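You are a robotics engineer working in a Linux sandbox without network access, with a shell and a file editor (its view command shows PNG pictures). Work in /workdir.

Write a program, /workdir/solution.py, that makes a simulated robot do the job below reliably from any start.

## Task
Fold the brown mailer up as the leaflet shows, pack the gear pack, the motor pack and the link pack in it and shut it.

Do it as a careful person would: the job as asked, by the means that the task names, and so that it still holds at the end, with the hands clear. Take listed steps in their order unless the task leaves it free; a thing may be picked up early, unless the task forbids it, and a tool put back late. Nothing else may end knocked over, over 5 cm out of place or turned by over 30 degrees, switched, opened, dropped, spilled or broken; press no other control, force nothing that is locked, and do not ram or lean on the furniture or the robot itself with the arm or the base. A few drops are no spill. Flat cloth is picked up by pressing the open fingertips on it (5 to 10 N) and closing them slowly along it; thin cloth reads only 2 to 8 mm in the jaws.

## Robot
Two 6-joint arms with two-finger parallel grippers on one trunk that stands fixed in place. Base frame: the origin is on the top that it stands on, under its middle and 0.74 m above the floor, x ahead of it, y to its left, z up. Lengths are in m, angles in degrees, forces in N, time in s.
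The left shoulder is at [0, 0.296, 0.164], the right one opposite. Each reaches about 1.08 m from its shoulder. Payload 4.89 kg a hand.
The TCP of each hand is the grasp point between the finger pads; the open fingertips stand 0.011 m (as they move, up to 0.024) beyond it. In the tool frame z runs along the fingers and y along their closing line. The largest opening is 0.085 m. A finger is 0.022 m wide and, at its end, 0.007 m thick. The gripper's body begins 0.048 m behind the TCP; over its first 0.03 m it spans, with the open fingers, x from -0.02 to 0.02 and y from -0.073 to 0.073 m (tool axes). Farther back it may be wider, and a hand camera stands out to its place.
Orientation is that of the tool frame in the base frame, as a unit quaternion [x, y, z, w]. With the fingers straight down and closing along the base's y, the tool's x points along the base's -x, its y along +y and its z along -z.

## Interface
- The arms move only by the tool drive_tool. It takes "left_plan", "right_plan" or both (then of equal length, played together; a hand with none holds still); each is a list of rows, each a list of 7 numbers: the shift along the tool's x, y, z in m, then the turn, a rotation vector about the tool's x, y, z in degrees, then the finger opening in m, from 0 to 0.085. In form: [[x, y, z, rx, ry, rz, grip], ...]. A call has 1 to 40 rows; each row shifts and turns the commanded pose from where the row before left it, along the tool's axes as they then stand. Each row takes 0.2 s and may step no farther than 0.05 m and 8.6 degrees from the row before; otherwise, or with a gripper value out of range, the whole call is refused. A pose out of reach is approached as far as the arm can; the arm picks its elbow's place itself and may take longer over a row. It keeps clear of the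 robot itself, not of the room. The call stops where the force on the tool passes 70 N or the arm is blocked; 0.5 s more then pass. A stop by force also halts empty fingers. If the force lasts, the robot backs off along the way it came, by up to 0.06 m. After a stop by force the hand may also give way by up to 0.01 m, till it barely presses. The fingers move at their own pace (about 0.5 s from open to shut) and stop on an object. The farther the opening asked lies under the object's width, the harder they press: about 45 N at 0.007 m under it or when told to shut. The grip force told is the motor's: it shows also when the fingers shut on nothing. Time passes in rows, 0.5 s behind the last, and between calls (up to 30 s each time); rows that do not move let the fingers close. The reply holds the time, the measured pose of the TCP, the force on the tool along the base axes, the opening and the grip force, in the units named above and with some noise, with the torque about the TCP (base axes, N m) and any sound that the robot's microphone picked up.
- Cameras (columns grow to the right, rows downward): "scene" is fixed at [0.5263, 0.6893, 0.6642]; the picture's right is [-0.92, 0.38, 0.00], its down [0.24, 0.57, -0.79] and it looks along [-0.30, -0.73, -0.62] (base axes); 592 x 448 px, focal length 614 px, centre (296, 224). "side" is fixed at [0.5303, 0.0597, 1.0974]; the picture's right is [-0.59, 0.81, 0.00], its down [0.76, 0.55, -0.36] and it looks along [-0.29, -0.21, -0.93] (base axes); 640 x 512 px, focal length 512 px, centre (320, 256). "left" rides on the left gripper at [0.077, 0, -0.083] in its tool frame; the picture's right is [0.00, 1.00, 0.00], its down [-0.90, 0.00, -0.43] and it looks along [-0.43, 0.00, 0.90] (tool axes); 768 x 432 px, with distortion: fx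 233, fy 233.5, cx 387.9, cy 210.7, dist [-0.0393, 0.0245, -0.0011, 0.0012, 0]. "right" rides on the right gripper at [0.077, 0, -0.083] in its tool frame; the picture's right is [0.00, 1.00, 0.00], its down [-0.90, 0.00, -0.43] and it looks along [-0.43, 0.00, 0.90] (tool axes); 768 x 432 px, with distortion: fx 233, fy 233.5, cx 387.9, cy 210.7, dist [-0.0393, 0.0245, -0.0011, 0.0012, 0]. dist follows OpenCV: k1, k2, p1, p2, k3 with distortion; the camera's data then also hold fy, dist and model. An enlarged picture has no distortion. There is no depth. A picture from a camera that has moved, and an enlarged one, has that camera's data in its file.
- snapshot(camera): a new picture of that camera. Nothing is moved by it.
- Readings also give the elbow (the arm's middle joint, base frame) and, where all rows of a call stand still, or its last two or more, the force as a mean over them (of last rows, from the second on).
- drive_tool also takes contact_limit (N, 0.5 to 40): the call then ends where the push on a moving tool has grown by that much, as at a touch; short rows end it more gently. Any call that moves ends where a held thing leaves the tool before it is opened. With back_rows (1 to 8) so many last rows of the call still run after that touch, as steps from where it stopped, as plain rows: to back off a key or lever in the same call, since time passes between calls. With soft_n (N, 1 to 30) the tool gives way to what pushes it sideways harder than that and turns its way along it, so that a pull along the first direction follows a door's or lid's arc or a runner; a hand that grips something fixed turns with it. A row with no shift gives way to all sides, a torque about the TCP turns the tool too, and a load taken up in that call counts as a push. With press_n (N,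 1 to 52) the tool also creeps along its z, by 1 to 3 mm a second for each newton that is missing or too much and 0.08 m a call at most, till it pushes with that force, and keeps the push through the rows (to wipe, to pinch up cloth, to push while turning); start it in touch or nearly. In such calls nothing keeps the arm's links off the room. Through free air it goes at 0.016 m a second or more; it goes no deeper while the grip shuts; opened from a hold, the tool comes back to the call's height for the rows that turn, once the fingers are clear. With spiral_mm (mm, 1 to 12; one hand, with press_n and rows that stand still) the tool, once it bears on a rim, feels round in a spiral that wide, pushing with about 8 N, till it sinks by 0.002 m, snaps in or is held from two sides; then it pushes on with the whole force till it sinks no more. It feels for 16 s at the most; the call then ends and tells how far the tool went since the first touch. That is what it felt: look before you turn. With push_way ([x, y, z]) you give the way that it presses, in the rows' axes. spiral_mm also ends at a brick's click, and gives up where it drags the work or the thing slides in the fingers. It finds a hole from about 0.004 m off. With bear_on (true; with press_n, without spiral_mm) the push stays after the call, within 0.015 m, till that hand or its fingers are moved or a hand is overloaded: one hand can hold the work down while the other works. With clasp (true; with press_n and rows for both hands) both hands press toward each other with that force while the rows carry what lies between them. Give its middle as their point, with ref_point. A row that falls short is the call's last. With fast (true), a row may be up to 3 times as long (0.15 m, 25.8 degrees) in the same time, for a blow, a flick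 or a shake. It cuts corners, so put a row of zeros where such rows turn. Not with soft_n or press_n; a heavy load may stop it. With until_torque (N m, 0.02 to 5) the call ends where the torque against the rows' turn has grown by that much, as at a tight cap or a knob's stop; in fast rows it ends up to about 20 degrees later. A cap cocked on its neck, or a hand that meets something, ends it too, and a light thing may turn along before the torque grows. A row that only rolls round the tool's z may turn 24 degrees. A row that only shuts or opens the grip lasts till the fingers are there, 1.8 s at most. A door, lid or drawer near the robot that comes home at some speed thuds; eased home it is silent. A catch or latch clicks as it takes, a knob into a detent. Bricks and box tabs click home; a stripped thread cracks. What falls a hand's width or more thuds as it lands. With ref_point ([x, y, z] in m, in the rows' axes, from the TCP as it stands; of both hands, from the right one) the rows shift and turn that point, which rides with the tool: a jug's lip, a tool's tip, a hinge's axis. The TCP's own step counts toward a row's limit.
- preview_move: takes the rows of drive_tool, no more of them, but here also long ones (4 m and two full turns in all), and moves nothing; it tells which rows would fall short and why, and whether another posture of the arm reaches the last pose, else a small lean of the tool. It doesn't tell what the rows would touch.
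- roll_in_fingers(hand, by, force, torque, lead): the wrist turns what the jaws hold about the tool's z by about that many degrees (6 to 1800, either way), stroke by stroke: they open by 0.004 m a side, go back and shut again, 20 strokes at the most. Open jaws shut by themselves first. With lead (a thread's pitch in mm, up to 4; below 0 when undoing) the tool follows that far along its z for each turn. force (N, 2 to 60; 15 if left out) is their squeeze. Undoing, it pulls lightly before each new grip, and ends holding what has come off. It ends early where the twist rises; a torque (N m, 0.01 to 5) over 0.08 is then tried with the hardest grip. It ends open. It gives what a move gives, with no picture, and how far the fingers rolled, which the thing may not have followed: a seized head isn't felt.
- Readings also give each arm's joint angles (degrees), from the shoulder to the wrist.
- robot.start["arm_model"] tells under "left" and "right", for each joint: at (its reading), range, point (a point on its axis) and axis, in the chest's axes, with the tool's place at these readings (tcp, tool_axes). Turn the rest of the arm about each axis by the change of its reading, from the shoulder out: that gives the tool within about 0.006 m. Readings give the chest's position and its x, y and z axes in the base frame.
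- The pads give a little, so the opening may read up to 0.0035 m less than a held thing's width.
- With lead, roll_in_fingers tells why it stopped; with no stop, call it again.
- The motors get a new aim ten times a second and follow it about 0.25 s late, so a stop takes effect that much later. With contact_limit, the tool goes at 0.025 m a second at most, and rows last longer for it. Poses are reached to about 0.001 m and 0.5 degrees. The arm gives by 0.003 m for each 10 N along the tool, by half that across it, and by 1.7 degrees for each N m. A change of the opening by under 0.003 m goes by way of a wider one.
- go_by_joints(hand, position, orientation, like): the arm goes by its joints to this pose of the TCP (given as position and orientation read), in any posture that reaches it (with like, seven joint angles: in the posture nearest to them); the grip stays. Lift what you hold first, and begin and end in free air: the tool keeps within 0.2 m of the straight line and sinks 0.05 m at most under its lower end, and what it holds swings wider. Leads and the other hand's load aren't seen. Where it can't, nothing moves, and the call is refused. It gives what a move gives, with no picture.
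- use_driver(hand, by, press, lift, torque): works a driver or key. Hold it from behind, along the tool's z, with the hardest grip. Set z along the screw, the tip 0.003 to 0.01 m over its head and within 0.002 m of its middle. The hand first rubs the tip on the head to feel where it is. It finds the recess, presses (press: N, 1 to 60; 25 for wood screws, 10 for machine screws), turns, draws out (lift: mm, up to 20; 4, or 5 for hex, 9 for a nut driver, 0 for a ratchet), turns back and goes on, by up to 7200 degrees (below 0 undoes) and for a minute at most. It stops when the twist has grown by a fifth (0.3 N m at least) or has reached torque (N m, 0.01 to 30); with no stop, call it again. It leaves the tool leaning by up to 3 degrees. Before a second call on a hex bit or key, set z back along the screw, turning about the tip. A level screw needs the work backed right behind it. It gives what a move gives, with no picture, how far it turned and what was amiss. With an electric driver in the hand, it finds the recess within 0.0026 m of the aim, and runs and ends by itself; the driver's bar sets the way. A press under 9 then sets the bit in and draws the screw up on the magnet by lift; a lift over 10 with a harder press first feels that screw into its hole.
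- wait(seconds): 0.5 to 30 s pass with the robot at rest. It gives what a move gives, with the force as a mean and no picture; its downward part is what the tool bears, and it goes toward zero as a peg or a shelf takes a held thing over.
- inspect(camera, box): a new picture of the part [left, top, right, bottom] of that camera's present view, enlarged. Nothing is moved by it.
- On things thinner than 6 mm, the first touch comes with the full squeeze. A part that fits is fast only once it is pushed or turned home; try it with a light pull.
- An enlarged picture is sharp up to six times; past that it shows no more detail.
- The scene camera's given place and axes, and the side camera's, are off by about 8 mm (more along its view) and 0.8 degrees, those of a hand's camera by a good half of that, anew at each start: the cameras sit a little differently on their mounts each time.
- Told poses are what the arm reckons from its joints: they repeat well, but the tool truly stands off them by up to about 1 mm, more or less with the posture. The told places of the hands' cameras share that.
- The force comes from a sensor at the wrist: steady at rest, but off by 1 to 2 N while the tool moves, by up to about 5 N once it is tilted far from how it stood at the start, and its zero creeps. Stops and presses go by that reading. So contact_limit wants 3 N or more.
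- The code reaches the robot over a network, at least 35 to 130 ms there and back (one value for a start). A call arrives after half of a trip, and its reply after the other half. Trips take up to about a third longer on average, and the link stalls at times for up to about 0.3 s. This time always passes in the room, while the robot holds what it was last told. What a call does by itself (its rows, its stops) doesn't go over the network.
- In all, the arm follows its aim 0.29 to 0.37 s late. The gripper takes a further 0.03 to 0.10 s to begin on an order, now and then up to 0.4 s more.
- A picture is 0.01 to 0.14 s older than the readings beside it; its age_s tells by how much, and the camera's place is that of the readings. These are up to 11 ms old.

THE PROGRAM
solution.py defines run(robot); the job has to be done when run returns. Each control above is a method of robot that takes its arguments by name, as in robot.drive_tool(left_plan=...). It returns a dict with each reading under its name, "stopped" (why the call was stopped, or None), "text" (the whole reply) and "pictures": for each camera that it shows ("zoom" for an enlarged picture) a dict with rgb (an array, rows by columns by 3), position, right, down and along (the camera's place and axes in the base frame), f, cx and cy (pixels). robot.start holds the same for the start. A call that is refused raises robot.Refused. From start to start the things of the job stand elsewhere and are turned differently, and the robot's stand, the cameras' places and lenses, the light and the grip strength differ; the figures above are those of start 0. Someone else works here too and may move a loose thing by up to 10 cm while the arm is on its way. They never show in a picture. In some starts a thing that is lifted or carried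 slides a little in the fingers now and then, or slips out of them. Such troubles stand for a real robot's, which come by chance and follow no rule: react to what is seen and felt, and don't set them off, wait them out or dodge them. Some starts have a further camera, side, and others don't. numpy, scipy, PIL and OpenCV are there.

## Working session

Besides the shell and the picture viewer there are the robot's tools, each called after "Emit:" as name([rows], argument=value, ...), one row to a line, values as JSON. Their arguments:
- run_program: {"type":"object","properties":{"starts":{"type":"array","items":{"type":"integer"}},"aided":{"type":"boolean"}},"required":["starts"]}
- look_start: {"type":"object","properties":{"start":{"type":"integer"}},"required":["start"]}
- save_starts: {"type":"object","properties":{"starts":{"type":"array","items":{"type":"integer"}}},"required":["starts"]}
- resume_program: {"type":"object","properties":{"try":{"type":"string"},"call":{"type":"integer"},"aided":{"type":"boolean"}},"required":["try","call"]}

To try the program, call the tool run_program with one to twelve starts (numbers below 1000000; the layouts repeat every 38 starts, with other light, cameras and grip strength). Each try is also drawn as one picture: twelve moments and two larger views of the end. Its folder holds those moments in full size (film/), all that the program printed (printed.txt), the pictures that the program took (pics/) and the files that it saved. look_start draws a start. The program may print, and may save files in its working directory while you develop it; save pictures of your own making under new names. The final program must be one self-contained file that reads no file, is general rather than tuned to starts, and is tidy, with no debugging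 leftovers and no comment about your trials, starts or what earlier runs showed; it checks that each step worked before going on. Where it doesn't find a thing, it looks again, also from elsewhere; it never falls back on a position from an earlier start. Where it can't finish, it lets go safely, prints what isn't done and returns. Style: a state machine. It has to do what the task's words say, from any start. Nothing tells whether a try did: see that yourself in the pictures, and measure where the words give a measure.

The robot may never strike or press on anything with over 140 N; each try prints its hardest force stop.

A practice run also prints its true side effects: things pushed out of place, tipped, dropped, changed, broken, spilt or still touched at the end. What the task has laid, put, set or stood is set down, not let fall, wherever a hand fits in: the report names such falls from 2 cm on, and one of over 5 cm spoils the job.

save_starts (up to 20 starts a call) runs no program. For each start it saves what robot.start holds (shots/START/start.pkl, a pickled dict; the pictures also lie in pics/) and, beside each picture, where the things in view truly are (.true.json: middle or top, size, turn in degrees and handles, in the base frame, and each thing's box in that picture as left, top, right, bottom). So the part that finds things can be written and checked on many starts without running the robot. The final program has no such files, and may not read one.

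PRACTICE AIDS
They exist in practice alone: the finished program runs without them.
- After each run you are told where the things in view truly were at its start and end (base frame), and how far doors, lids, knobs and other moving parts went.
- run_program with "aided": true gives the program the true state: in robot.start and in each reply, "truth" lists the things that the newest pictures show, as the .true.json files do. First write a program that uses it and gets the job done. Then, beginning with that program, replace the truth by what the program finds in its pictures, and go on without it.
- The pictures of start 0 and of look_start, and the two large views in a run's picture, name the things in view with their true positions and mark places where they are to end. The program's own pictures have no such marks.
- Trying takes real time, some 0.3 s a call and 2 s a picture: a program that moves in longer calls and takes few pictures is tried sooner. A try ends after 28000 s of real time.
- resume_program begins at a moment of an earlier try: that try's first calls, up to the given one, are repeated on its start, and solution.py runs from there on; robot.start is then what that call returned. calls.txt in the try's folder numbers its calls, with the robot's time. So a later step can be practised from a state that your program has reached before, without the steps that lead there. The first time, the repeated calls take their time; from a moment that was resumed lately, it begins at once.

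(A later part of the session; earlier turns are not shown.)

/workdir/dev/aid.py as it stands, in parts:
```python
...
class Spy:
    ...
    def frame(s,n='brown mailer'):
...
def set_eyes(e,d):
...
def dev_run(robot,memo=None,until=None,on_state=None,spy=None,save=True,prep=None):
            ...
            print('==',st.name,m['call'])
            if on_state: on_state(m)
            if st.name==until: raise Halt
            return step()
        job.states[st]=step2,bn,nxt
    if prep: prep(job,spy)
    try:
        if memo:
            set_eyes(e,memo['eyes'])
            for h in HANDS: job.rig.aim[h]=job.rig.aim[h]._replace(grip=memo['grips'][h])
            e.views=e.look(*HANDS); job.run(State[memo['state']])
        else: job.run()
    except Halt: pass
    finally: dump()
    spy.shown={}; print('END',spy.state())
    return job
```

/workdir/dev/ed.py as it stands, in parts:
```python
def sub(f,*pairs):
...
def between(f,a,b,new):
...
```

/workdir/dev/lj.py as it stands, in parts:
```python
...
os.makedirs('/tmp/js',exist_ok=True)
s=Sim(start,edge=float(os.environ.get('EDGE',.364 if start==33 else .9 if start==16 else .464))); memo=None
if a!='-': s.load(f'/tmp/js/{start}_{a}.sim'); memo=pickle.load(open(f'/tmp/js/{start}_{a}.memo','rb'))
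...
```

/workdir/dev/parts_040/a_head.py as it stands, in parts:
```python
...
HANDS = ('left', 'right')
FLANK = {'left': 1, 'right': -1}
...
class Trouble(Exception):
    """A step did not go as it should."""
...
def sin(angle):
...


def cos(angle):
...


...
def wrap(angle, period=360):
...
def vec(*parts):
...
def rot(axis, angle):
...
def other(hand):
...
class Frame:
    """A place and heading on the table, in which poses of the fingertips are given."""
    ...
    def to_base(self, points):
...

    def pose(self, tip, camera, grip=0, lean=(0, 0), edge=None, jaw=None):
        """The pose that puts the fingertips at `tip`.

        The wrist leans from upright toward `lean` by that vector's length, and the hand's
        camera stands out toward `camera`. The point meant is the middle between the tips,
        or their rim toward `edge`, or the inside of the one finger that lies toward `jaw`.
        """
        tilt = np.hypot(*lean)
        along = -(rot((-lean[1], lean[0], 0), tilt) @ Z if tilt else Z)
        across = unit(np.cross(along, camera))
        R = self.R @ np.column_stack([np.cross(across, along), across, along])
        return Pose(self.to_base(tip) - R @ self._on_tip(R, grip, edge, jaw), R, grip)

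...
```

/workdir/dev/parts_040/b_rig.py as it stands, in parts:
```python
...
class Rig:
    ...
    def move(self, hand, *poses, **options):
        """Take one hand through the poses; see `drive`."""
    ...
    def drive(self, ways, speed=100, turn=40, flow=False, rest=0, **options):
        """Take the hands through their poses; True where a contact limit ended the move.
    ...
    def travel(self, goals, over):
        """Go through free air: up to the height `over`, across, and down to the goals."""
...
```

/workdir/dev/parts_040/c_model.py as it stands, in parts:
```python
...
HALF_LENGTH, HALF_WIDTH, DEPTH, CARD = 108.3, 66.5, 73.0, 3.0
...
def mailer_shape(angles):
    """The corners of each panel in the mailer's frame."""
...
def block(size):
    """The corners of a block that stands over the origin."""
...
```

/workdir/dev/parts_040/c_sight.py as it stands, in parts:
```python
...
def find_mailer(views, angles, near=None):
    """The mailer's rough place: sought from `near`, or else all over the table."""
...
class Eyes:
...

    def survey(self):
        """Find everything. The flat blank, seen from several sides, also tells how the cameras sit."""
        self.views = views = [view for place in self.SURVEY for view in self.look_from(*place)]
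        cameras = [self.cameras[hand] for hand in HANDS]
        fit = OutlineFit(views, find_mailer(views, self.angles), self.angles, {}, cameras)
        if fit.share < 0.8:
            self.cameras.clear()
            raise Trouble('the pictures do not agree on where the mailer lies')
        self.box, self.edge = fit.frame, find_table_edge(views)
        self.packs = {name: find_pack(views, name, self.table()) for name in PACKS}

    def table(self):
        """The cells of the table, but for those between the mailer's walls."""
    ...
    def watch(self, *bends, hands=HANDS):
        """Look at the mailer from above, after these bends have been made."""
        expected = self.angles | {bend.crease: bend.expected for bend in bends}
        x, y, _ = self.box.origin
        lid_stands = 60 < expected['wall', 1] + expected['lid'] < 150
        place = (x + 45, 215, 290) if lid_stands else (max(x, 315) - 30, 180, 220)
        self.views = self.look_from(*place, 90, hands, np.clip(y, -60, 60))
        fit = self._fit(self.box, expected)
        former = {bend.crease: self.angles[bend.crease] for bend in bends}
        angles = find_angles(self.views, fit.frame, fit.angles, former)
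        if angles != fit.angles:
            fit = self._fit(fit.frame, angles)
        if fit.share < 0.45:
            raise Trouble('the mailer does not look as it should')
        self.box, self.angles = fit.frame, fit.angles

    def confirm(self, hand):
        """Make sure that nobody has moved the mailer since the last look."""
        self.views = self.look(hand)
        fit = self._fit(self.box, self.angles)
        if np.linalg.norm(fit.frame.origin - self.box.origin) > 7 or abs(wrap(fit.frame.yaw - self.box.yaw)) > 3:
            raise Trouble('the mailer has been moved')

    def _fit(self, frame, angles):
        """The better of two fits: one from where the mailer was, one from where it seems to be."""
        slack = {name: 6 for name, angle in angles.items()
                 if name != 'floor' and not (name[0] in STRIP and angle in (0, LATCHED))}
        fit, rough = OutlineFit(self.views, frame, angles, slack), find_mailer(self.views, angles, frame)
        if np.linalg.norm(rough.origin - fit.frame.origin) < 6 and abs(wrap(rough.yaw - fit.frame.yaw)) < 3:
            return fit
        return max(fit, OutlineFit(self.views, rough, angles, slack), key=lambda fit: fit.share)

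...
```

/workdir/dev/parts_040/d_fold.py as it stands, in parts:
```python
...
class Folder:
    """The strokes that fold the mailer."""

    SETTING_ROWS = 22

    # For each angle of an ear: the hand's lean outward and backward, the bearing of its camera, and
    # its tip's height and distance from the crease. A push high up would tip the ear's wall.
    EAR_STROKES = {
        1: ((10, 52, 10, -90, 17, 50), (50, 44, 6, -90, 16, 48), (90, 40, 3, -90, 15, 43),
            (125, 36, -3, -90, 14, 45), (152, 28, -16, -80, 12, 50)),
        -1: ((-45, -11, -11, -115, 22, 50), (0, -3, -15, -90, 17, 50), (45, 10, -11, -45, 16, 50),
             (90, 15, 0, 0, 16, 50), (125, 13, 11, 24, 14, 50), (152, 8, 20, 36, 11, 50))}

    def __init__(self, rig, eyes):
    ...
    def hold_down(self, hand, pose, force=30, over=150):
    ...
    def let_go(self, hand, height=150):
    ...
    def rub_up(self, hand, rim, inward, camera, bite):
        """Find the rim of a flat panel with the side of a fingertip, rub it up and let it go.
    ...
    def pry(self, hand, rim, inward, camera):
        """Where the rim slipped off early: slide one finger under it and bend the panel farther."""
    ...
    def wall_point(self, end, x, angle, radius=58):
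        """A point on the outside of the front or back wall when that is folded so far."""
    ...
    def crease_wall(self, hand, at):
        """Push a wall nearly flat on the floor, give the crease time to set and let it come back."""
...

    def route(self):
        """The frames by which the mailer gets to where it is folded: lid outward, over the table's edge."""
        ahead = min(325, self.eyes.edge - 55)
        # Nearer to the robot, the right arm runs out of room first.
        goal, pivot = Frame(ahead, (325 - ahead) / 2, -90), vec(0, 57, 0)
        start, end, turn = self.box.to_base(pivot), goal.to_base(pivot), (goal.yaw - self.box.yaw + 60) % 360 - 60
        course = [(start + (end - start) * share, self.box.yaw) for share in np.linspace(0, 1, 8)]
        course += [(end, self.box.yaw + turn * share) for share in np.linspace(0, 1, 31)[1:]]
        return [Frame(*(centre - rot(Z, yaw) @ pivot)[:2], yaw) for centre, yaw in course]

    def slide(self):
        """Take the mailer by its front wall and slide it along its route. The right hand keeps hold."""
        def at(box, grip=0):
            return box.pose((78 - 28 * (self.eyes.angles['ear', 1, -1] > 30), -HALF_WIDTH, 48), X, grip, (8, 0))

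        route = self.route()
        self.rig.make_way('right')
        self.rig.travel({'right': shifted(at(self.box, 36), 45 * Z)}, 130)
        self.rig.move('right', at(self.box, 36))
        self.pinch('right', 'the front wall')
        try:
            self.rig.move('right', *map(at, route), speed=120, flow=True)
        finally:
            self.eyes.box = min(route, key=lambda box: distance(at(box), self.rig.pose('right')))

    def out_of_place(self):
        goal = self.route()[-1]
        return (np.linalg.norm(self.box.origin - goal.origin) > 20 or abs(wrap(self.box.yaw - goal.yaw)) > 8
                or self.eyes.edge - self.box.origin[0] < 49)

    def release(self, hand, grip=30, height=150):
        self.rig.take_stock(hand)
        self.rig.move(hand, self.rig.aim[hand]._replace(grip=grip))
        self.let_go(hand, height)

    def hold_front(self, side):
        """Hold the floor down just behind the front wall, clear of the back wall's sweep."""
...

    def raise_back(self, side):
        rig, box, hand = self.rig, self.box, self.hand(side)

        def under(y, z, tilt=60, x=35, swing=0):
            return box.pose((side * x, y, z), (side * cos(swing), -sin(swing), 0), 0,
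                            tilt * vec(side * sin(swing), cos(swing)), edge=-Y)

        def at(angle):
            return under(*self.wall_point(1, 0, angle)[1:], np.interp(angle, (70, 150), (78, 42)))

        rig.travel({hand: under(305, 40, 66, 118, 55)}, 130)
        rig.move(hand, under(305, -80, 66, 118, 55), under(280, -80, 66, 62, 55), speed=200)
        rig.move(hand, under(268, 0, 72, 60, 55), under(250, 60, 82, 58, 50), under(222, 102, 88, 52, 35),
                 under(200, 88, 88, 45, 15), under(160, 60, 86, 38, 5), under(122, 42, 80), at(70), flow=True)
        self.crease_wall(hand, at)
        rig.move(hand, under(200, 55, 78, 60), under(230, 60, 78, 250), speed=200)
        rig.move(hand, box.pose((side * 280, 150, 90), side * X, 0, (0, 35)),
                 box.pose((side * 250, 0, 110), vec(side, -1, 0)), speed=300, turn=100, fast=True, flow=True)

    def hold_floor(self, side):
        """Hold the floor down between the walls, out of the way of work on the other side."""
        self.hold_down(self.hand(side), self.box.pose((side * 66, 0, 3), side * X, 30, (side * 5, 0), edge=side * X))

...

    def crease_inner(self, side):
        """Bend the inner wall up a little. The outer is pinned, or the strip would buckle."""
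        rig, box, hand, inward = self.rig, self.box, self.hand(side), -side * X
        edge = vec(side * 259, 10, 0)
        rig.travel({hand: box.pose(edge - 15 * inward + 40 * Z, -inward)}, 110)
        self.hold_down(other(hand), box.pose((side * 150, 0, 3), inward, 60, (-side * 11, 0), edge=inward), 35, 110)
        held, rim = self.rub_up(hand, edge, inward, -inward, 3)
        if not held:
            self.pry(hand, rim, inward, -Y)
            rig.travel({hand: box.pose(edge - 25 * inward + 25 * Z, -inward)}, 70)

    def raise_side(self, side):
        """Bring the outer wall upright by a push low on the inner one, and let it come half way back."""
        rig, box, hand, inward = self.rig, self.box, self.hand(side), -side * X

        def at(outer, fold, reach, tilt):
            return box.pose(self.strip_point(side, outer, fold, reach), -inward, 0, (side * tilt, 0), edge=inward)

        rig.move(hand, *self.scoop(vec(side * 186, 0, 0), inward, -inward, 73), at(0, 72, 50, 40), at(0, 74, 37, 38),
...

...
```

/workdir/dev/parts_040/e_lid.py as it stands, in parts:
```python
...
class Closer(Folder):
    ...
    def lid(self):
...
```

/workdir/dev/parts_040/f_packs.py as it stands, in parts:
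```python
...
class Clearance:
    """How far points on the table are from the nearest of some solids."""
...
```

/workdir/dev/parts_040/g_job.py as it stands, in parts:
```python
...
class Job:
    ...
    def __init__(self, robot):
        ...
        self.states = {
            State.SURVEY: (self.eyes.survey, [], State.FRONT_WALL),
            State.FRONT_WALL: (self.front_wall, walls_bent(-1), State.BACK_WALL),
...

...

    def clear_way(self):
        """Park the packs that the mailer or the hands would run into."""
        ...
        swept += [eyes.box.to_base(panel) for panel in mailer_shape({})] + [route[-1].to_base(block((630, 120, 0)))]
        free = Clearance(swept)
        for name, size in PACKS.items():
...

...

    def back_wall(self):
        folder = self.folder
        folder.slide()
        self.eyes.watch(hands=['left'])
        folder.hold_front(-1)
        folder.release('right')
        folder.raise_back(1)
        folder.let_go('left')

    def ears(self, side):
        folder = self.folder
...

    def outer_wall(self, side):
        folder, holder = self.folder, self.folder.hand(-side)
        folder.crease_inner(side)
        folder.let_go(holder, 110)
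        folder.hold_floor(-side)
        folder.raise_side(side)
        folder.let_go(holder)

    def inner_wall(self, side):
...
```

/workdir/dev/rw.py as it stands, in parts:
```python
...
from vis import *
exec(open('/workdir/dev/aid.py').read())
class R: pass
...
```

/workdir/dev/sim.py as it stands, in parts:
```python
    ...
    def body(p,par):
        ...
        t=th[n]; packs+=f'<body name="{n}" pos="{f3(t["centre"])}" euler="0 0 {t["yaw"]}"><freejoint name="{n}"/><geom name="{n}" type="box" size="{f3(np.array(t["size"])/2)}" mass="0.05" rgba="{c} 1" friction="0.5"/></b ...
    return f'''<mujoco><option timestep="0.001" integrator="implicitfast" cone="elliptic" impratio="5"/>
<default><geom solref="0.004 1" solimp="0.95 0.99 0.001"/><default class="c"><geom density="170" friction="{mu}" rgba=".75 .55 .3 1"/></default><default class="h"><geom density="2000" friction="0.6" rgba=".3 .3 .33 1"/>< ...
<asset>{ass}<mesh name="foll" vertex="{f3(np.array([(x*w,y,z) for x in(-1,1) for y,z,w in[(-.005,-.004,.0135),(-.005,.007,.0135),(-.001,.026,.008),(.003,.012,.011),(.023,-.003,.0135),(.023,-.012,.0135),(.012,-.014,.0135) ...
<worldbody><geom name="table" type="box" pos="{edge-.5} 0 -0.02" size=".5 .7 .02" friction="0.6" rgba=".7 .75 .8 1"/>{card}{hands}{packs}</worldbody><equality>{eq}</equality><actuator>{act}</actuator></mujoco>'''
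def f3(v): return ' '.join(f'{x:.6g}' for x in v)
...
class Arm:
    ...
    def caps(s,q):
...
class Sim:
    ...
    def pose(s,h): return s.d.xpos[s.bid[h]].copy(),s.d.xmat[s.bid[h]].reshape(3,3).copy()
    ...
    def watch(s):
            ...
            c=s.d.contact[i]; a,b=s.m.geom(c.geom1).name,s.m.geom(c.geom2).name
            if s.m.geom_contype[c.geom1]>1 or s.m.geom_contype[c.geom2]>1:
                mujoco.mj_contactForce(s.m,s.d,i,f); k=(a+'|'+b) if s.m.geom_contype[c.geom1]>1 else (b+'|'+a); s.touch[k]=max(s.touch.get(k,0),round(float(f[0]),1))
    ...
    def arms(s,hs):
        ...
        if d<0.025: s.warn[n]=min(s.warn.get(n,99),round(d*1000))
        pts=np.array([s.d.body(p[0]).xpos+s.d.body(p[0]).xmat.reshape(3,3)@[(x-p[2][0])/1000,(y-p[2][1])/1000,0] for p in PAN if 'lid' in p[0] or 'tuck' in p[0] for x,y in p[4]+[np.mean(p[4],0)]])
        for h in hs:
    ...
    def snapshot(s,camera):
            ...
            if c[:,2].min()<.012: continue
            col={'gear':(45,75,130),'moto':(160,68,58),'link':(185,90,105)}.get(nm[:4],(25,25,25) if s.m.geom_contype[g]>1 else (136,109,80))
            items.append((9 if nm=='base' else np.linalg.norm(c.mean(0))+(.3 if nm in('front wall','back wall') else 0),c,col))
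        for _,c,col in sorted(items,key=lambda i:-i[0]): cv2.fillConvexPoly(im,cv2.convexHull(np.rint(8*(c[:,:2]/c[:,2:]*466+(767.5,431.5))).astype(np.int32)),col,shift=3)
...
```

```bash
cd /workdir && cat dev/ed.py && cat > /tmp/ed1.py <<'E'
from ed import *
between('d_fold','    def route(self):','    def slide(self):','''    def place(self):
        """Where the mailer is folded: lid outward, over the table's edge."""
        ahead = min(325, self.eyes.edge - 55)
        # Nearer to the robot, the right arm runs out of room first.
        return Frame(ahead, (325 - ahead) / 2, -90)

    def route(self, box, goal):
        """The frames by which the mailer gets to a place: out from the mast first, and then round."""
        start, end = box.to_base(self.PIVOT), goal.to_base(self.PIVOT)
        turn = (goal.yaw - box.yaw + 60) % 360 - 60
        course = [(start + (end - start) * share, box.yaw) for share in np.linspace(0, 1, 8)]
        course += [(end, box.yaw + turn * share) for share in np.linspace(0, 1, 31)[1:]]
        return [Frame(*(centre - rot(Z, yaw) @ self.PIVOT)[:2], yaw) for centre, yaw in course]

    def sweep(self):
        """Solids over the parts of the table that the mailer and the hands will need."""
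        box, place = self.eyes.box, self.place()
        solids = [frame.to_base(panel) for frame in self.route(box, place) for panel in mailer_shape({('wall', -1): 90})]
        return [*solids, *map(box.to_base, mailer_shape({})), place.to_base(self.SPAN)]

''')
sub('d_fold','''    SETTING_ROWS = 22
''','''    SETTING_ROWS = 22
    PIVOT, SPAN = vec(0, 57, 0), block((630, 120, 0))
''',"route = self.route()\n        self.rig.make_way","route = self.route(self.box, self.place())\n        self.rig.make_way","goal = self.route()[-1]","goal = self.place()")
between('d_fold','    def raise_back(self, side):','    def hold_floor(self, side):','''    def behind(self, side, y, z, tilt, x=35, swing=0):
        """The pose of a hand that lies nearly level behind the back wall, under the lid."""
        return self.box.pose((side * x, y, z), (side * cos(swing), -sin(swing), 0), 0,
                             tilt * vec(side * sin(swing), cos(swing)), edge=-Y)

    def on_back(self, side, angle, x=35):
        return self.behind(side, *self.wall_point(1, 0, angle)[1:], np.interp(angle, (70, 150), (78, 42)), x)

    def raise_back(self):
        """Slide the lid over the table's edge, come up under it and push the back wall over."""
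        rig, under = self.rig, partial(self.behind, 1)
        self.slide()
        self.eyes.watch(hands=['left'])
        self.hold_front(-1)
        self.release('right')
        rig.travel({'right': under(305, 40, 66, 118, 55)}, 130)
        rig.move('right', under(305, -80, 66, 118, 55), under(280, -80, 66, 62, 55), speed=200)
        rig.move('right', under(268, 0, 72, 60, 55), under(250, 60, 82, 58, 50), under(222, 102, 88, 52, 35),
                 under(200, 88, 88, 45, 15), under(160, 60, 86, 38, 5), under(122, 42, 80), self.on_back(1, 70),
                 flow=True)
        self.crease_wall('right', partial(self.on_back, 1))
        rig.move('right', under(200, 55, 78, 60), under(230, 60, 78, 250), speed=200)
        rig.move('right', self.box.pose((280, 150, 90), X, 0, (0, 35)), self.box.pose((250, 0, 110), X - Y),
                 speed=300, turn=100, fast=True, flow=True)
        self.let_go('left')

''')
between('d_fold','    def crease_inner(self, side):','    def raise_side(self, side):','''    def crease_flap(self, hand, edge, inward):
        """Bend the last panel of a strip up a little. The one before it is pinned, or the strip would buckle."""
        rig, box = self.rig, self.box
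        pin = (edge @ inward + 109) * inward + CARD * Z
        rig.travel({hand: box.pose(edge - 15 * inward + 40 * Z, -inward)}, 110)
        self.hold_down(other(hand), box.pose(pin, inward, 60, 11 * inward[:2], edge=inward), 35, 110)
        held, rim = self.rub_up(hand, edge, inward, -inward, 3)
        if not held:
            self.pry(hand, rim, inward, FLANK[hand] * np.cross(inward, Z))
            rig.travel({hand: box.pose(edge - 25 * inward + 25 * Z, -inward)}, 70)
        self.let_go(other(hand), 110)

''')
open('dev/parts/e_tight.py','w').write('''class TightCloser(Closer):
    """The strokes that differ where the table goes on ahead of the robot.

    There the lid has no edge to hang over, and the blank lies hemmed in between the robot's mast
    and the things on the back of the table. So it is laid aslant till its front and back wall stand.
    """

    ASLANT, SQUARE = Frame(212, 115, -27), Frame(285, 20, -90)

    def place(self):
        return self.ASLANT if self.eyes.angles['wall', 1] < 60 else self.SQUARE

    def route(self, box, goal):
        """The mailer turns on its way, and keeps back by as much as its corners swing out."""
        start, end, turn = box.to_base(self.PIVOT), goal.to_base(self.PIVOT), wrap(goal.yaw - box.yaw)
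        course = [(start + (end - start) * share - 0.6 * abs(turn) * sin(180 * share) * X, box.yaw + turn * share)
                  for share in np.linspace(0, 1, 16)]
        return [Frame(*(centre - rot(Z, yaw) @ self.PIVOT)[:2], yaw) for centre, yaw in course]

    def sweep(self):
        solids = [frame.to_base(self.SPAN) for frame in self.route(self.ASLANT, self.SQUARE)]
        return [*solids, *super().sweep(), self.ASLANT.to_base(block((120, 200, 0)) + 400 * Y)]

    def haul(self):
        """Press both hands on the flat blank and slide it along its route."""
        def at(hand, box):
            return box.pose((60, 230, CARD), -Y, 60) if hand == 'left' else box.pose((150, 0, CARD), X, 60)

        route = self.route(self.box, self.place())
        for hand in reversed(HANDS):
            self.hold_down(hand, at(hand, self.box), 10)
        self.rig.drive({hand: [at(hand, box) for box in route] for hand in HANDS}, speed=45, flow=True, press_n=10)
        self.eyes.box = route[-1]
        for hand in HANDS:
            self.let_go(hand)

    def front_place(self):
        return 1, 88

    def raise_front(self):
        for _ in range(3):
            if not self.out_of_place():
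                return super().raise_front()
            self.haul()
            self.eyes.watch()
        raise Trouble('the blank does not come along with the hands')

    def raise_back(self):
        """Get a fingertip under the tuck flap, lift the lid by it and push the back wall over."""
        rig, under = self.rig, partial(self.behind, -1, x=-15)
        self.crease_flap('left', vec(15, 335, 0), -Y)
        self.hold_front(1)
        rig.travel({'left': under(355, 35, 45)}, 70)
        rig.move('left', under(350, 13, 45), under(318, 13, 48), speed=50)
        rig.move('left', under(305, 45, 60), under(285, 90, 76), under(250, 125, 88), under(200, 100, 88),
                 under(160, 75, 86), under(122, 60, 80), self.on_back(-1, 70, -15), flow=True)
        self.crease_wall('left', partial(self.on_back, -1, x=-15))
        rig.move('left', under(200, 60, 78), under(310, 70, 66), speed=200)
        self.let_go('left', 260)
        self.let_go('right')

    def back_stop(self, side):
        """There is no room behind the mailer, so it is held by a side wall, with the hand clear of the lid."""
        self.hold_down(self.hand(side), self.box.pose((side * 106, 10, 76), side * X, 60, (side * 35, 0), edge=-Z), 25)

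    def leave_back(self, side):
        self.let_go(self.hand(side))


''')
sub('g_job',"State.SURVEY: (self.eyes.survey,","State.SURVEY: (self.survey,")
between('g_job','    def clear_way(self):','        free = Clearance(swept)','''    def survey(self):
        self.eyes.survey()
        if self.eyes.edge == np.inf:
            self.folder = TightCloser(self.rig, self.eyes)

    def clear_way(self):
        """Park the packs that the mailer or the hands would run into."""
        eyes, packer, swept = self.eyes, self.packer, self.folder.sweep()
''')
between('g_job','    def back_wall(self):','    def ears(self, side):','''    def back_wall(self):
        self.folder.raise_back()

''')
sub('g_job','''        folder, holder = self.folder, self.folder.hand(-side)
        folder.crease_inner(side)
        folder.let_go(holder, 110)
        folder.hold_floor(-side)
        folder.raise_side(side)
        folder.let_go(holder)
''','''        folder = self.folder
        folder.crease_flap(folder.hand(side), vec(side * 259, 10, 0), -side * X)
        folder.hold_floor(-side)
        folder.raise_side(side)
        folder.let_go(folder.hand(-side))
''')
t=open('dev/sim.py').read()
t=t.replace('''{card}{hands}{packs}</worldbody>''','''{leaflet}{card}{hands}{packs}</worldbody>''').replace("""    return f'''<mujoco>""","""    leaflet='<geom name="leaflet" type="box" pos="0.553 -0.04 0.131" euler="0 27.5 2" size=".003 .21 .149" rgba=".9 .9 .8 1"/>' if edge>.6 else ''
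    return f'''<mujoco>""")
t=t.replace("        pts=np.array([s.d.body(p[0]).xpos","""        if s.m.geom_pos[0][0]>.1:
            for h in hs:
                for n,(a,b,r) in s.arm[h].caps(s.arm[h].q).items():
                    for p in(a,b,(a+b)/2):
                        d=min(max((.478+.52*p[2]-p[0])*.887,abs(p[1])-.27,p[2]-.265),.76-p[0])-r
                        if d<.01 and s.d.time>5: s.warn[f'{h} {n}-leaflet']=min(s.warn.get(f'{h} {n}-leaflet',99),round(d*1000))
        pts=np.array([s.d.body(p[0]).xpos""")
t=t.replace("'link':(185,90,105)}","'link':(185,90,105),'leaf':(170,163,152)}").replace("9 if nm=='base' else","10 if nm=='leaflet' else 9 if nm=='base' else").replace("if s.m.geom_contype[c.geom1]>1 or s.m.geom_contype[c.geom2]>1:","if s.m.geom_contype[c.geom1]>1 or s.m.geom_contype[c.geom2]>1 or 'leaflet' in(a,b):")
open('dev/sim.py','w').write(t)
E
PYTHONPATH=dev python3 /tmp/ed1.py && sed -i 's/\.9 if start==16/.7 if start==16/' dev/lj.py && ls dev/parts && time python3 dev/lj.py 16 - LEFT_EARS 2>&1 | cut -c1-230 | head -150
```

```text
def sub(f,*pairs):
    f='/workdir/dev/parts/'+f+'.py' if '/' not in f else f; s=open(f).read()
    for a,b in zip(pairs[::2],pairs[1::2]):
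        assert s.count(a)==1,(s.count(a),a); s=s.replace(a,b)
    open(f,'w').write(s)
def between(f,a,b,new):
    f='/workdir/dev/parts/'+f+'.py'; s=open(f).read(); assert s.count(a)==1,(s.count(a),a); i=s.index(a); j=s.index(b,i+len(a)) if b else len(s)
    open(f,'w').write(s[:i]+new+s[j:])
a_head.py
b_rig.py
c_model.py
c_sight.py
d_fold.py
e_lid.py
e_tight.py
f_packs.py
g_job.py
z_run.py
== SURVEY 0
1 4s look_from L(-202.2,304.8,280.0) F(-0,-0,-0) w85 R(256.7,272.8,280.0) F(-0,0,0) w85   | brown(140,7,2,-86,0) gear (207,366,8,-22,0) motor(241,-380,8,120,0) link (310,-278,8,72,0)
4 7s look_from L(-171.4,172.4,250.0) F(0,-0,-0) w85 R(207.7,145.9,250.0) F(-0,-0,-0) w85   | 
7 9s look_from L(-169.3,202.3,220.0) F(-0,0,-0) w85 R(209.8,175.8,220.0) F(-0,0,-0) w85   | 
== FRONT_WALL 9
10 11s make_way R(483.8,367.1,320.0) F(-0,-0,0) w85   | 
11 12s approach L(-338.6,123.1,102.0) F(-0,-0,-0) w85   | 
13 14s pick L(-348.0,102.6,38.1) F(-0,-0,-0) w75   | 
14 15s pick L(-351.9,94.4,12.0) F(-0,-0,-0) w75   | 
15 16s pick L(-353.1,92.0,7.4) F(-0,0,0) w55   | 
        pk 0.6 0 left pada|gear pack 21.9, left padb|gear pack 22.0  
16 18s pick L(-340.1,119.1,94.2) F(0,-0,-0) w55   | gear (235,355,95,-22,0)
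        pk 4.7 0 left pada|gear pack 19.9, left padb|gear pack 18.1  
17 24s put L(369.4,234.8,94.2) F(0,0,-0) w55   | gear (400,-346,95,90,0)
        pk 16.9 0 left pada|gear pack 19.5, left padb|gear pack 18.1  
18 25s set_down L(399.3,232.7,31.3) F(0,0,-0) w55   | gear (400,-376,32,90,0)
        pk 4.6 0 left pada|gear pack 19.5, left padb|gear pack 18.0  
19 27s set_down L(399.0,232.7,7.6) F(-0,-0,-0) w55 TOUCH  | gear (400,-375,8,90,0)
        pk 1.9 0 left pada|gear pack 20.3, left padb|gear pack 19.6  
20 28s set_down L(397.3,232.9,10.9) F(-0,0,0) w69   | 
        pk 0.6 0 left pada|gear pack 17.8, left padb|gear pack 13.0  
21 30s put L(367.7,234.9,97.2) F(-0,0,0) w69   | 
23 34s make_way L(-414.0,429.8,320.1) F(0,-0,0) w85   | 
24 37s approach R(263.4,162.5,103.3) F(0,-0,-0) w85   | 
26 38s pick R(285.9,153.6,37.4) F(0,-0,-0) w68   | 
27 40s pick R(294.2,150.0,11.3) F(0,-0,-0) w68   | 
28 40s pick R(296.2,149.1,7.5) F(-0,-0,0) w48   | link (310,-278,8,71,0)
        pk 0 0.9 right pada|link pack 18.3, right padb|link pack 20.1  
29 42s pick R(268.6,160.9,94.3) F(0,0,-0) w48   | link (319,-250,95,71,0)
        pk 0 4.7 right pada|link pack 18.3, right padb|link pack 19.1  
30 44s put R(312.2,9.4,94.3) F(0,-0,-0) w48   | link (171,-304,95,45,0)
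        pk 0 15.2 right pada|link pack 17.8, right padb|link pack 18.9  
31 46s set_down R(331.9,-13.2,31.3) F(-0,-0,-0) w48   | link (150,-325,32,45,0)
        pk 0 4.6 right pada|link pack 17.8, right padb|link pack 19.0  
32 48s set_down R(331.7,-13.0,7.6) F(-0,-0,-0) w48 TOUCH  | link (150,-325,8,45,0)
        pk 0 1.4 right pada|link pack 18.9, right padb|link pack 19.5  
33 49s set_down R(330.7,-11.8,10.8) F(-0,0,0) w62   | 
        pk 0 0.6 right pada|link pack 12.6, right padb|link pack 17.1  
34 51s put R(311.2,10.6,97.1) F(-0,0,0) w62   | 
36 56s look_from L(-162.5,156.6,220.0) F(0,0,0) w85 R(189.6,132.0,220.0) F(0,0,-0) w85   | 
   SEE (140,7,-86.0) q=0.97 err(-0.1,0.3,0.0)
39 58s hold_down R(149.9,0.4,33.0) F(0,0,-0) w60   | 
40 59s hold_down R(149.9,0.4,5.0) F(0,0,-0) w60   | 
41 60s hold_down R(149.9,0.4,3.5) F(0,0,9) w60   | 
        pk 0 9.4 right pada|right outer wall 1.3, right padb|right outer wall 1.3  
42 63s hold_down L(59.8,230.4,33.0) F(0,0,-0) w60   | 
        pk 14.5 9.3 right pada|right outer wall 1.3, right padb|right outer wall 1.3  
43 64s hold_down L(59.8,230.4,5.0) F(0,0,-0) w60   | 
        pk 4.1 9.3 right pada|right outer wall 1.3, right padb|right outer wall 1.3  
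44 66s hold_down L(59.8,230.4,3.5) F(-0,0,9) w60   | 
        pk 9.4 9.3 right pada|right outer wall 1.3, right padb|right outer wall 1.3, left pada|lid 1.4, left padb|lid 1.1, left padb|right lid wing 0.6  
45 73s haul L(-227.5,256.1,0.6) F(5,-1,10) w60 R(13.8,205.7,3.5) F(1,-2,10) w60   | brown(139,38,2,-84,0)
        pk 14.6 30.6 left pada|lid 10.7, left padb|lid 11.0, right pada|right outer wall 7.7, right padb|right outer wall 9.2, tuck flap|leaflet 13.9, right padb|base 5.1, right padb|right back ear 8.7, right padb|back wall 10.1, 
46 75s let_go L(-228.2,256.3,128.8) F(-0,0,0) w60   | 
        pk 9.7 0.5 tuck flap|leaflet 2.2, left pada|table 2.0, left padb|table 1.6, right pada|lid 0.5, right padb|lid 0.6  
47 75s _settle L(-227.5,256.1,131.7) F(-0,0,0) w60   | 
48 77s let_go R(13.8,205.8,131.6) F(0,0,0) w60   | 
49 80s look_from L(-125.2,159.9,220.0) F(-0,0,0) w85 R(173.1,128.1,219.9) F(-0,0,0) w85   | 
   SEE (212,115,-27.0) q=0.09 err(-68.3,80.4,56.9)
Trouble with raising the front wall: the mailer does not look as it should
52 81s release R(173.1,128.1,219.9) F(0,0,0) w85   | 
53 81s let_go R(173.1,128.1,229.9) F(-0,0,0) w85   | 
54 82s release L(-125.2,159.9,220.0) F(0,0,0) w85   | 
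55 83s let_go L(-125.2,159.9,230.0) F(-0,-0,0) w85   | 
56 84s look_from L(-125.2,159.9,220.0) F(-0,-0,-0) w85 R(173.1,128.0,220.0) F(0,-0,-0) w85   | 
   SEE (212,115,-27.0) q=0.09 err(-68.3,80.4,56.9) FW=0/0 RFE=-1/0 LFE=-0/0
Trouble with raising the front wall: the mailer does not look as it should
59 85s release R(173.1,128.0,220.0) F(0,0,-0) w85   | 
60 86s let_go R(173.1,128.0,230.0) F(0,0,0) w85   | 
61 86s release L(-125.2,159.9,220.0) F(0,0,0) w85   | 
62 87s let_go L(-125.2,159.9,230.0) F(-0,-0,0) w85   | 
63 88s look_from L(-125.2,159.9,220.0) F(0,0,-0) w85 R(173.1,128.0,220.0) F(-0,-0,-0) w85   | 
   SEE (212,115,-27.0) q=0.09 err(-68.3,80.4,56.9) FW=0/0 RFE=-1/0 LFE=-0/0
Trouble with raising the front wall: the mailer does not look as it should
66 88s release R(173.1,128.0,220.0) F(0,0,-0) w85   | 
67 89s let_go R(173.1,128.0,230.0) F(0,0,0) w85   | 
68 90s release L(-125.2,159.9,220.0) F(0,0,0) w85   | 
69 90s let_go L(-125.2,159.9,230.0) F(-0,-0,0) w85   | 
70 91s look_from L(-125.2,159.9,220.0) F(0,0,-0) w85 R(173.1,128.0,220.0) F(-0,-0,-0) w85   | 
   SEE (212,115,-27.0) q=0.09 err(-68.3,80.4,56.9) FW=0/0 RFE=-1/0 LFE=-0/0
Trouble with raising the front wall: the mailer does not look as it should
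73 92s release R(173.1,128.0,220.0) F(0,0,-0) w85   | 
74 92s let_go R(173.1,128.0,230.0) F(0,0,0) w85   | 
75 93s release L(-125.2,159.9,220.0) F(0,0,0) w85   | 
76 94s let_go L(-125.2,159.9,230.0) F(-0,-0,0) w85   | 
77 95s look_from L(-125.2,159.9,220.0) F(0,0,-0) w85 R(173.1,128.0,220.0) F(-0,-0,-0) w85   | 
   SEE (212,115,-27.0) q=0.10 err(-68.3,80.4,56.9) FW=0/0 RFE=-1/0 LFE=-0/0
Trouble with raising the front wall: the mailer does not look as it should
80 95s release R(173.1,128.0,220.0) F(0,0,-0) w85   | 
81 96s let_go R(173.1,128.0,230.0) F(0,0,0) w85   | 
82 97s release L(-125.2,159.9,220.0) F(0,0,0) w85   | 
83 97s let_go L(-125.2,159.9,230.0) F(-0,-0,0) w85   | 
84 98s look_from L(-125.2,159.9,220.0) F(0,0,-0) w85 R(173.1,128.0,220.0) F(-0,-0,-0) w85   | 
   SEE (212,115,-27.0) q=0.10 err(-68.3,80.4,56.9) FW=0/0 RFE=-1/0 LFE=-0/0
Trouble with raising the front wall: the mailer does not look as it should
87 99s release R(173.1,128.0,220.0) F(0,0,-0) w85   | 
88 100s let_go R(173.1,128.0,230.0) F(0,0,0) w85   | 
89 100s release L(-125.2,159.9,220.0) F(0,0,0) w85   | 
90 101s let_go L(-125.2,159.9,230.0) F(-0,-0,0) w85   | 
Not done: raising the front wall, raising the back wall, folding the right ears in, folding the left ears in, raising the left side wall, raising the right side wall, rolling the right inner wall over, rolling the left inner wall 
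END brown(139,38,2,-84,0) gear (400,-375,8,90,0) motor(241,-380,8,120,0) link (150,-325,8,45,0)
real	0m27.240s
user	0m26.510s
sys	0m0.705s
```

```bash
cd /workdir && for r in runs/011_*; do echo $r; sed 's/ *$//' $r/printed.txt | grep -n -i -A12 drag | cut -c1-200 | head -30; done; grep -n -i -B2 -A14 drag runs/011_*/solution.py | head -50
```

```text
runs/011_start6
18:[drag] t=148.8 l:[ 250.3922 -101.4232  223.8   ] e[ 0.4 -1.4 -0.1] F[ 0.1 -0.3 -0.6] w0.0 r:[39.7704 53.1203 13.    ] e[0. 0. 0.] F[-3.7  1.6  9.8] w85.9
19-     [0.35, -0.105, 0.002] 117.0 0 {'right outer wall': -0.0, 'right front ear': 10.6, 'right wall top': 0.5, 'right back ear': 0.0, 'right inner wall': 0.2, 'front wall': 86.0, 'back wall': 0.0, '
20:[drag into mast] t=151.2 l:[ 250.3922 -101.4232  223.8   ] e[ 0.4 -1.4 -0.1] F[-0.3 -0.4 -0.6] w0.0 r:[ 36.9679 133.3714  13.5   ] e[0. 0. 0.] F[-0.  -2.3  4.2] w85.2
21-     [0.297, -0.105, 0.002] 116.0 0 {'right outer wall': -0.0, 'right wall top': 0.4, 'right back ear': 0.0, 'right front ear': 10.5, 'right inner wall': 0.2, 'back wall': 0.0, 'front wall': 85.8, 
22-124.2164933681488
23-
96-    b.go(right=(None,),hold=4,press_n=10); b.show('press')
97-    p,R=b.cmd['right']
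98:    b.go(right=(p+[0,0.04,0],rot(Z,25)@R),press_n=10,v=.05,w=20); b.show('drag')
99-    p,R=b.cmd['right']
100:    b.go(right=(p+[-0.08,0.0,0],rot(Z,-25)@R),press_n=6,v=.05,w=20); b.show('drag into mast')
101-    print(time.time()-t0);quiet()
```

```bash
cd /workdir && cat > /tmp/ed2.py <<'E'
from ed import *
sub('a_head','''    def pose(self, tip, camera,''','''    def near(self, frame, gap, turn):
        return np.linalg.norm(frame.origin - self.origin) < gap and abs(wrap(frame.yaw - self.yaw)) < turn

    def pose(self, tip, camera,''')
sub('c_sight','''        fit = self._fit(self.box, expected)
''','''        fit = self._fit(self.box, expected)
        if fit.share < 0.25:
            fit = self._fit(find_mailer(self.views, expected), expected)
''','''        fit = self._fit(self.box, self.angles)
        if np.linalg.norm(fit.frame.origin - self.box.origin) > 7 or abs(wrap(fit.frame.yaw - self.box.yaw)) > 3:
''','''        if not self._fit(self.box, self.angles).frame.near(self.box, 7, 3):
''','''        if np.linalg.norm(rough.origin - fit.frame.origin) < 6 and abs(wrap(rough.yaw - fit.frame.yaw)) < 3:
''','''        if rough.near(fit.frame, 6, 3):
''')
between('d_fold','''        goal = self.place()
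''','''
    def release(''','''        return not self.box.near(self.place(), 20, 8) or self.eyes.edge - self.box.origin[0] < 49
''')
sub('e_tight',"at(hand, self.box), 10)","at(hand, self.box), 15)","press_n=10","press_n=15")
sub('/workdir/dev/sim.py','size=".5 .7 .02" friction="0.6"','size=".5 .7 .02" friction="{.42 if edge>.6 else .6}" priority="{int(edge>.6)}"')
sub('/workdir/dev/aid.py',"            set_eyes(e,memo['eyes'])\n","            set_eyes(e,memo['eyes'])\n            if e.edge==np.inf: job.folder=TightCloser(job.rig,e)\n")
E
PYTHONPATH=dev python3 /tmp/ed2.py && cat > dev/flt <<'E'
#!/bin/bash
# keep the telling lines of a local log
awk -v W=${W:-210} '/^Trouble/{n++} n>1{exit} /^ +pk/{ if($0~/WARN|leaflet|table/ || ENVIRON["ALL"]){ if(prev)print substr(prev,1,W); prev=""; gsub(/left /,"l."); gsub(/right /,"r."); sub(/^ +/,"    "); print substr($0,1,2*W)}; next} /^[0-9]/{ if($0~/\| [a-zA-Z]/){print substr($0,1,W); prev=""} else prev=$0; next} {print substr($0,1,W)}'
E
chmod +x dev/flt; time python3 dev/lj.py 16 FRONT_WALL LEFT_EARS > /tmp/l.txt 2>&1; sed -n '/haul/,$p' /tmp/l.txt | dev/flt
```

```text
38 73s haul L(20.6,267.8,3.5) F(4,-6,15) w60 R(134.8,50.5,3.5) F(-2,2,15) w60   | brown(205,79,2,-33,0)
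    pk 19.2 36.1 l.pada|lid 11.5, l.padb|lid 10.5, l.padb|r.lid wing 5.7, r.pada|r.outer wall 7.4, r.padb|r.outer wall 7.5, r.padb|r.back ear 20.9, tuck flap|leaflet 9.9, l.padb|tuck flap 4.2, l.pada|tuck flap 4.5  
   SEE (205,79,-33.5) q=0.95 err(0.2,-0.1,-0.1)
51 91s haul L(57.1,234.6,3.5) F(3,-6,15) w60 R(148.5,6.3,3.5) F(-1,-0,15) w60   | brown(211,110,2,-28,0)
   SEE (211,110,-27.6) q=0.96 err(0.2,-0.3,-0.1)
66 112s rub_up R(88.1,-150.6,0.1) F(0,-0,0) w0 TOUCH  | 
    pk 36.4 5.1 r.padb|table 5.7, l.padb|base 9.2, l.pada|back wall 9.2, r.pada|front wall 0.6, r.padb|front wall 0.9  
68 114s rub_up R(87.9,-150.4,0.3) F(3,-14,0) w0   | brown(211,111,2,-27,0)
69 116s rub_up R(86.5,-120.6,58.0) F(0,-2,0) w0   | brown(212,111,2,-27,0) FW=55
70 118s rub_up R(85.9,-173.6,25.0) F(0,0,-0) w0   | FW=26
71 124s pry R(86.2,-143.4,45.4) F(0,0,-0) w45   | 
    pk 36.4 6.2 l.padb|base 9.2, l.pada|back wall 9.2   WARN {'r.w2-sh': -21, 'r.q2': 166}
72 124s pry R(86.3,-137.4,21.4) F(0,0,-0) w45   | 
    pk 36.4 4.2 l.padb|base 9.1, l.pada|back wall 9.2   WARN {'r.q2': 165, 'r.w2-sh': -17}
73 126s pry R(86.6,-113.4,21.4) F(0,0,-0) w45   | 
    pk 36.4 1.3 l.padb|base 9.1, l.pada|back wall 9.2   WARN {'r.q2': 164, 'r.w2-sh': -6}
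74 129s pry R(86.9,-88.8,60.2) F(0,-1,-1) w45   | FW=50
    pk 36.4 5.2 l.padb|base 9.2, l.pada|back wall 9.2, r.pada|front wall 1.9   WARN {'r.w2-sh': 25}
75 130s pry R(86.1,-150.5,60.4) F(-0,-0,0) w45   | FW=26
    pk 36.4 6.1 l.padb|base 9.2, r.pada|front wall 1.7, l.pada|back wall 9.2   WARN {'r.w2-sh': -29, 'r.q2': 167}
76 135s raise_front R(86.0,-161.2,7.7) F(0,0,-0) w0   | 
    pk 36.4 13.2 l.padb|base 9.2, l.pada|back wall 9.2   WARN {'r.q2': 164, 'r.w2-sh': -26, 'r.w2-upper': 19}
77 136s raise_front R(86.6,-114.2,34.2) F(0,-1,-1) w0   | FW=48
    pk 36.4 3.9 l.padb|base 9.2, l.pada|back wall 9.2, r.padb|front wall 1.4   WARN {'r.w2-sh': 17}
78 144s crease_wall R(87.1,-27.9,16.7) F(-1,-3,13) w0   | brown(212,112,1,-27,0) FW=164 LFE=-87 RFE=-74
79 146s crease_wall R(86.3,-97.3,46.7) F(0,0,0) w0   | brown(212,112,2,-27,0) FW=93 LFE=-47 RFE=-39
   SEE (212,111,-26.8) q=0.95 err(0.1,-0.3,-0.0) FW=90/93 RFE=-38/-39 LFE=-46/-47
== BACK_WALL 93
86 157s hold_down R(0.3,236.5,35.1) F(0,0,-0) w60   | 
    pk 0 29.1    WARN {'Lw2-Rw3': 2}
87 158s hold_down R(0.3,236.5,7.1) F(0,0,-0) w60   | 
    pk 0 4.2    WARN {'Lw2-Rw3': 11}
88 159s hold_down R(0.3,236.0,5.3) F(-0,2,33) w61   | brown(212,111,2,-27,0)
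    pk 0 33.1 r.pada|lid 8.2, r.padb|lid 8.2   WARN {'Lw2-Rw3': 14}
89 160s rub_up L(15.4,319.9,8.0) F(0,0,-0) w0   | 
    pk 4.4 32.8 r.pada|lid 8.2, r.padb|lid 8.2   WARN {'Lw2-Rw3': -1}
90 162s rub_up L(15.4,319.9,3.1) F(0,-0,0) w0 TOUCH  | 
    pk 3.6 32.5 r.pada|lid 8.2, r.padb|lid 8.2, l.pada|tuck flap 0.9, l.padb|tuck flap 0.9   WARN {'Lw2-Rw3': -2}
91 164s rub_up L(15.4,353.0,0.1) F(0,-0,0) w0   | 
    pk 4.5 32.5 r.pada|lid 8.1, r.padb|lid 8.1   WARN {'Lw2-Rw3': 0}
92 165s rub_up L(15.5,346.1,0.1) F(0,0,0) w0 TOUCH  | 
    pk 5.7 32.4 r.pada|lid 8.1, r.padb|lid 8.1, l.pada|tuck flap 0.8, l.padb|tuck flap 0.6, l.padb|table 0.7   WARN {'Lw2-Rw3': 7}
93 166s rub_up L(15.7,346.0,0.3) F(0,9,0) w0   | 
    pk 10.8 32.4 r.pada|lid 8.1, r.padb|lid 8.1, l.pada|tuck flap 5.4, l.padb|tuck flap 5.3   WARN {'Lw2-Rw3': 7}
94 166s rub_up L(15.7,346.0,0.2) F(0,8,0) w0   | 
    pk 9.2 32.3 r.pada|lid 8.1, r.padb|lid 8.1, l.pada|tuck flap 1.7, l.padb|tuck flap 1.7   WARN {'Lw2-Rw3': 7}
95 169s rub_up L(15.3,315.8,57.8) F(0,-0,0) w0   | brown(211,110,2,-27,0) TF=18
    pk 15.5 32.3 r.pada|lid 8.1, r.padb|lid 8.1, l.pada|tuck flap 7.3, l.padb|tuck flap 7.3   WARN {'Lw2-Rw3': 8}
96 171s rub_up L(15.2,367.2,25.0) F(0,-0,-0) w0   | 
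    pk 7.2 32.4 r.pada|lid 8.1, r.padb|lid 8.1   WARN {'Lw2-Rw3': 16}
100 179s pry L(15.3,282.8,60.1) F(0,2,-1) w45   | TF=56
101 181s pry L(15.3,344.5,60.3) F(-0,0,0) w45   | TF=27
102 183s crease_flap L(15.3,361.2,25.0) F(0,-0,-0) w0   | 
    pk 5.9 32.4 r.pada|lid 8.1, r.padb|lid 8.1   WARN {'Lw2-Rw3': 18}
103 184s let_go R(0.4,237.0,92.0) F(0,-0,0) w60   | 
    pk 0 8.7 r.pada|lid 3.1, r.padb|lid 3.1   WARN {'Lw2-Rw3': 4}
104 186s hold_down R(48.6,-37.7,33.0) F(-0,0,-0) w60   | 
    pk 0 31.4    WARN {'Lw2-Rw3': -1}
106 189s hold_down R(48.6,-37.7,3.4) F(0,-0,33) w61   | brown(211,110,1,-27,0)
109 198s raise_back L(15.5,91.7,50.1) F(-0,4,1) w0   | BW=68 L=12
110 204s crease_wall L(15.6,20.4,16.2) F(-0,5,27) w0   | brown(211,109,1,-27,0) BW=168 L=-83 TF=8 LBE=-90 RBE=-90
111 206s crease_wall L(15.7,89.5,50.1) F(0,0,0) w0   | BW=92 L=-48 TF=15 LBE=-49 RBE=-48
113 209s let_go L(15.9,315.0,250.3) F(0,0,-0) w0   | brown(211,110,1,-27,0)
114 211s let_go R(48.6,-36.9,131.7) F(0,-0,0) w60   | brown(211,110,2,-27,0)
   SEE (211,109,-26.9) q=0.89 err(0.1,-0.5,-0.1) BW=89/92 L=-43/-48 TF=2/15 RBE=-49/-48 LBE=-43/-48
121 219s pinch R(78.0,-66.4,47.9) F(-0,0,-0) w2   | brown(211,109,2,-27,0) FW=90
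122 222s slide R(78.1,-66.5,47.9) F(-0,-0,-0) w2   | brown(285,20,2,-90,0)
123 222s release R(78.2,-66.4,48.5) F(-0,-0,-0) w30   | FW=93
   SEE (285,20,-89.9) q=0.87 err(0.1,0.1,0.0) TF=2/15
== RIGHT_EARS 136
130 230s hold_down L(-55.2,0.1,3.8) F(1,0,28) w30   | brown(285,20,1,-90,0)
132 234s fold_ear R(116.4,-117.2,22.0) F(0,0,-0) w0   | 
    pk 28.2 8.5 l.pada|base 7.0, l.padb|base 7.0   WARN {'r.cam-clamp': 9}
133 242s fold_ear R(68.1,-30.2,11.1) F(1,2,0) w0   | brown(284,21,1,-90,0) FW=89 RFE=150
    pk 28.2 6.0 l.pada|base 7.1, l.padb|base 7.1, r.padb|r.front ear 2.6, r.pada|r.front ear 3.8   WARN {'r.cam-clamp': 21}
135 247s fold_ear R(166.7,-42.6,86.1) F(0,-0,0) w0   | FW=91 RFE=87
138 258s fold_ear R(68.0,38.8,12.1) F(1,-2,0) w0   | brown(281,23,1,-92,0) BW=84 RBE=157
139 261s fold_ear R(156.5,29.4,85.8) F(0,0,0) w0   | BW=89 RBE=89
140 262s let_go L(-53.1,1.9,126.7) F(-0,-0,0) w30   | brown(281,23,2,-92,0)
   SEE (281,22,-92.5) q=0.88 err(0.2,0.1,-0.0) TF=2/15 RBE=84/89 RFE=85/86
== LEFT_EARS 152
END brown(281,23,2,-92,0) gear (400,-375,8,90,0) motor(241,-380,8,120,0) link (150,-325,8,45,0) FW=91 BW=89 L=-49 TF=15 LFE=-47 LBE=-49 RFE=86 RBE=89
real	0m52.613s
user	0m51.644s
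sys	0m0.644s
```

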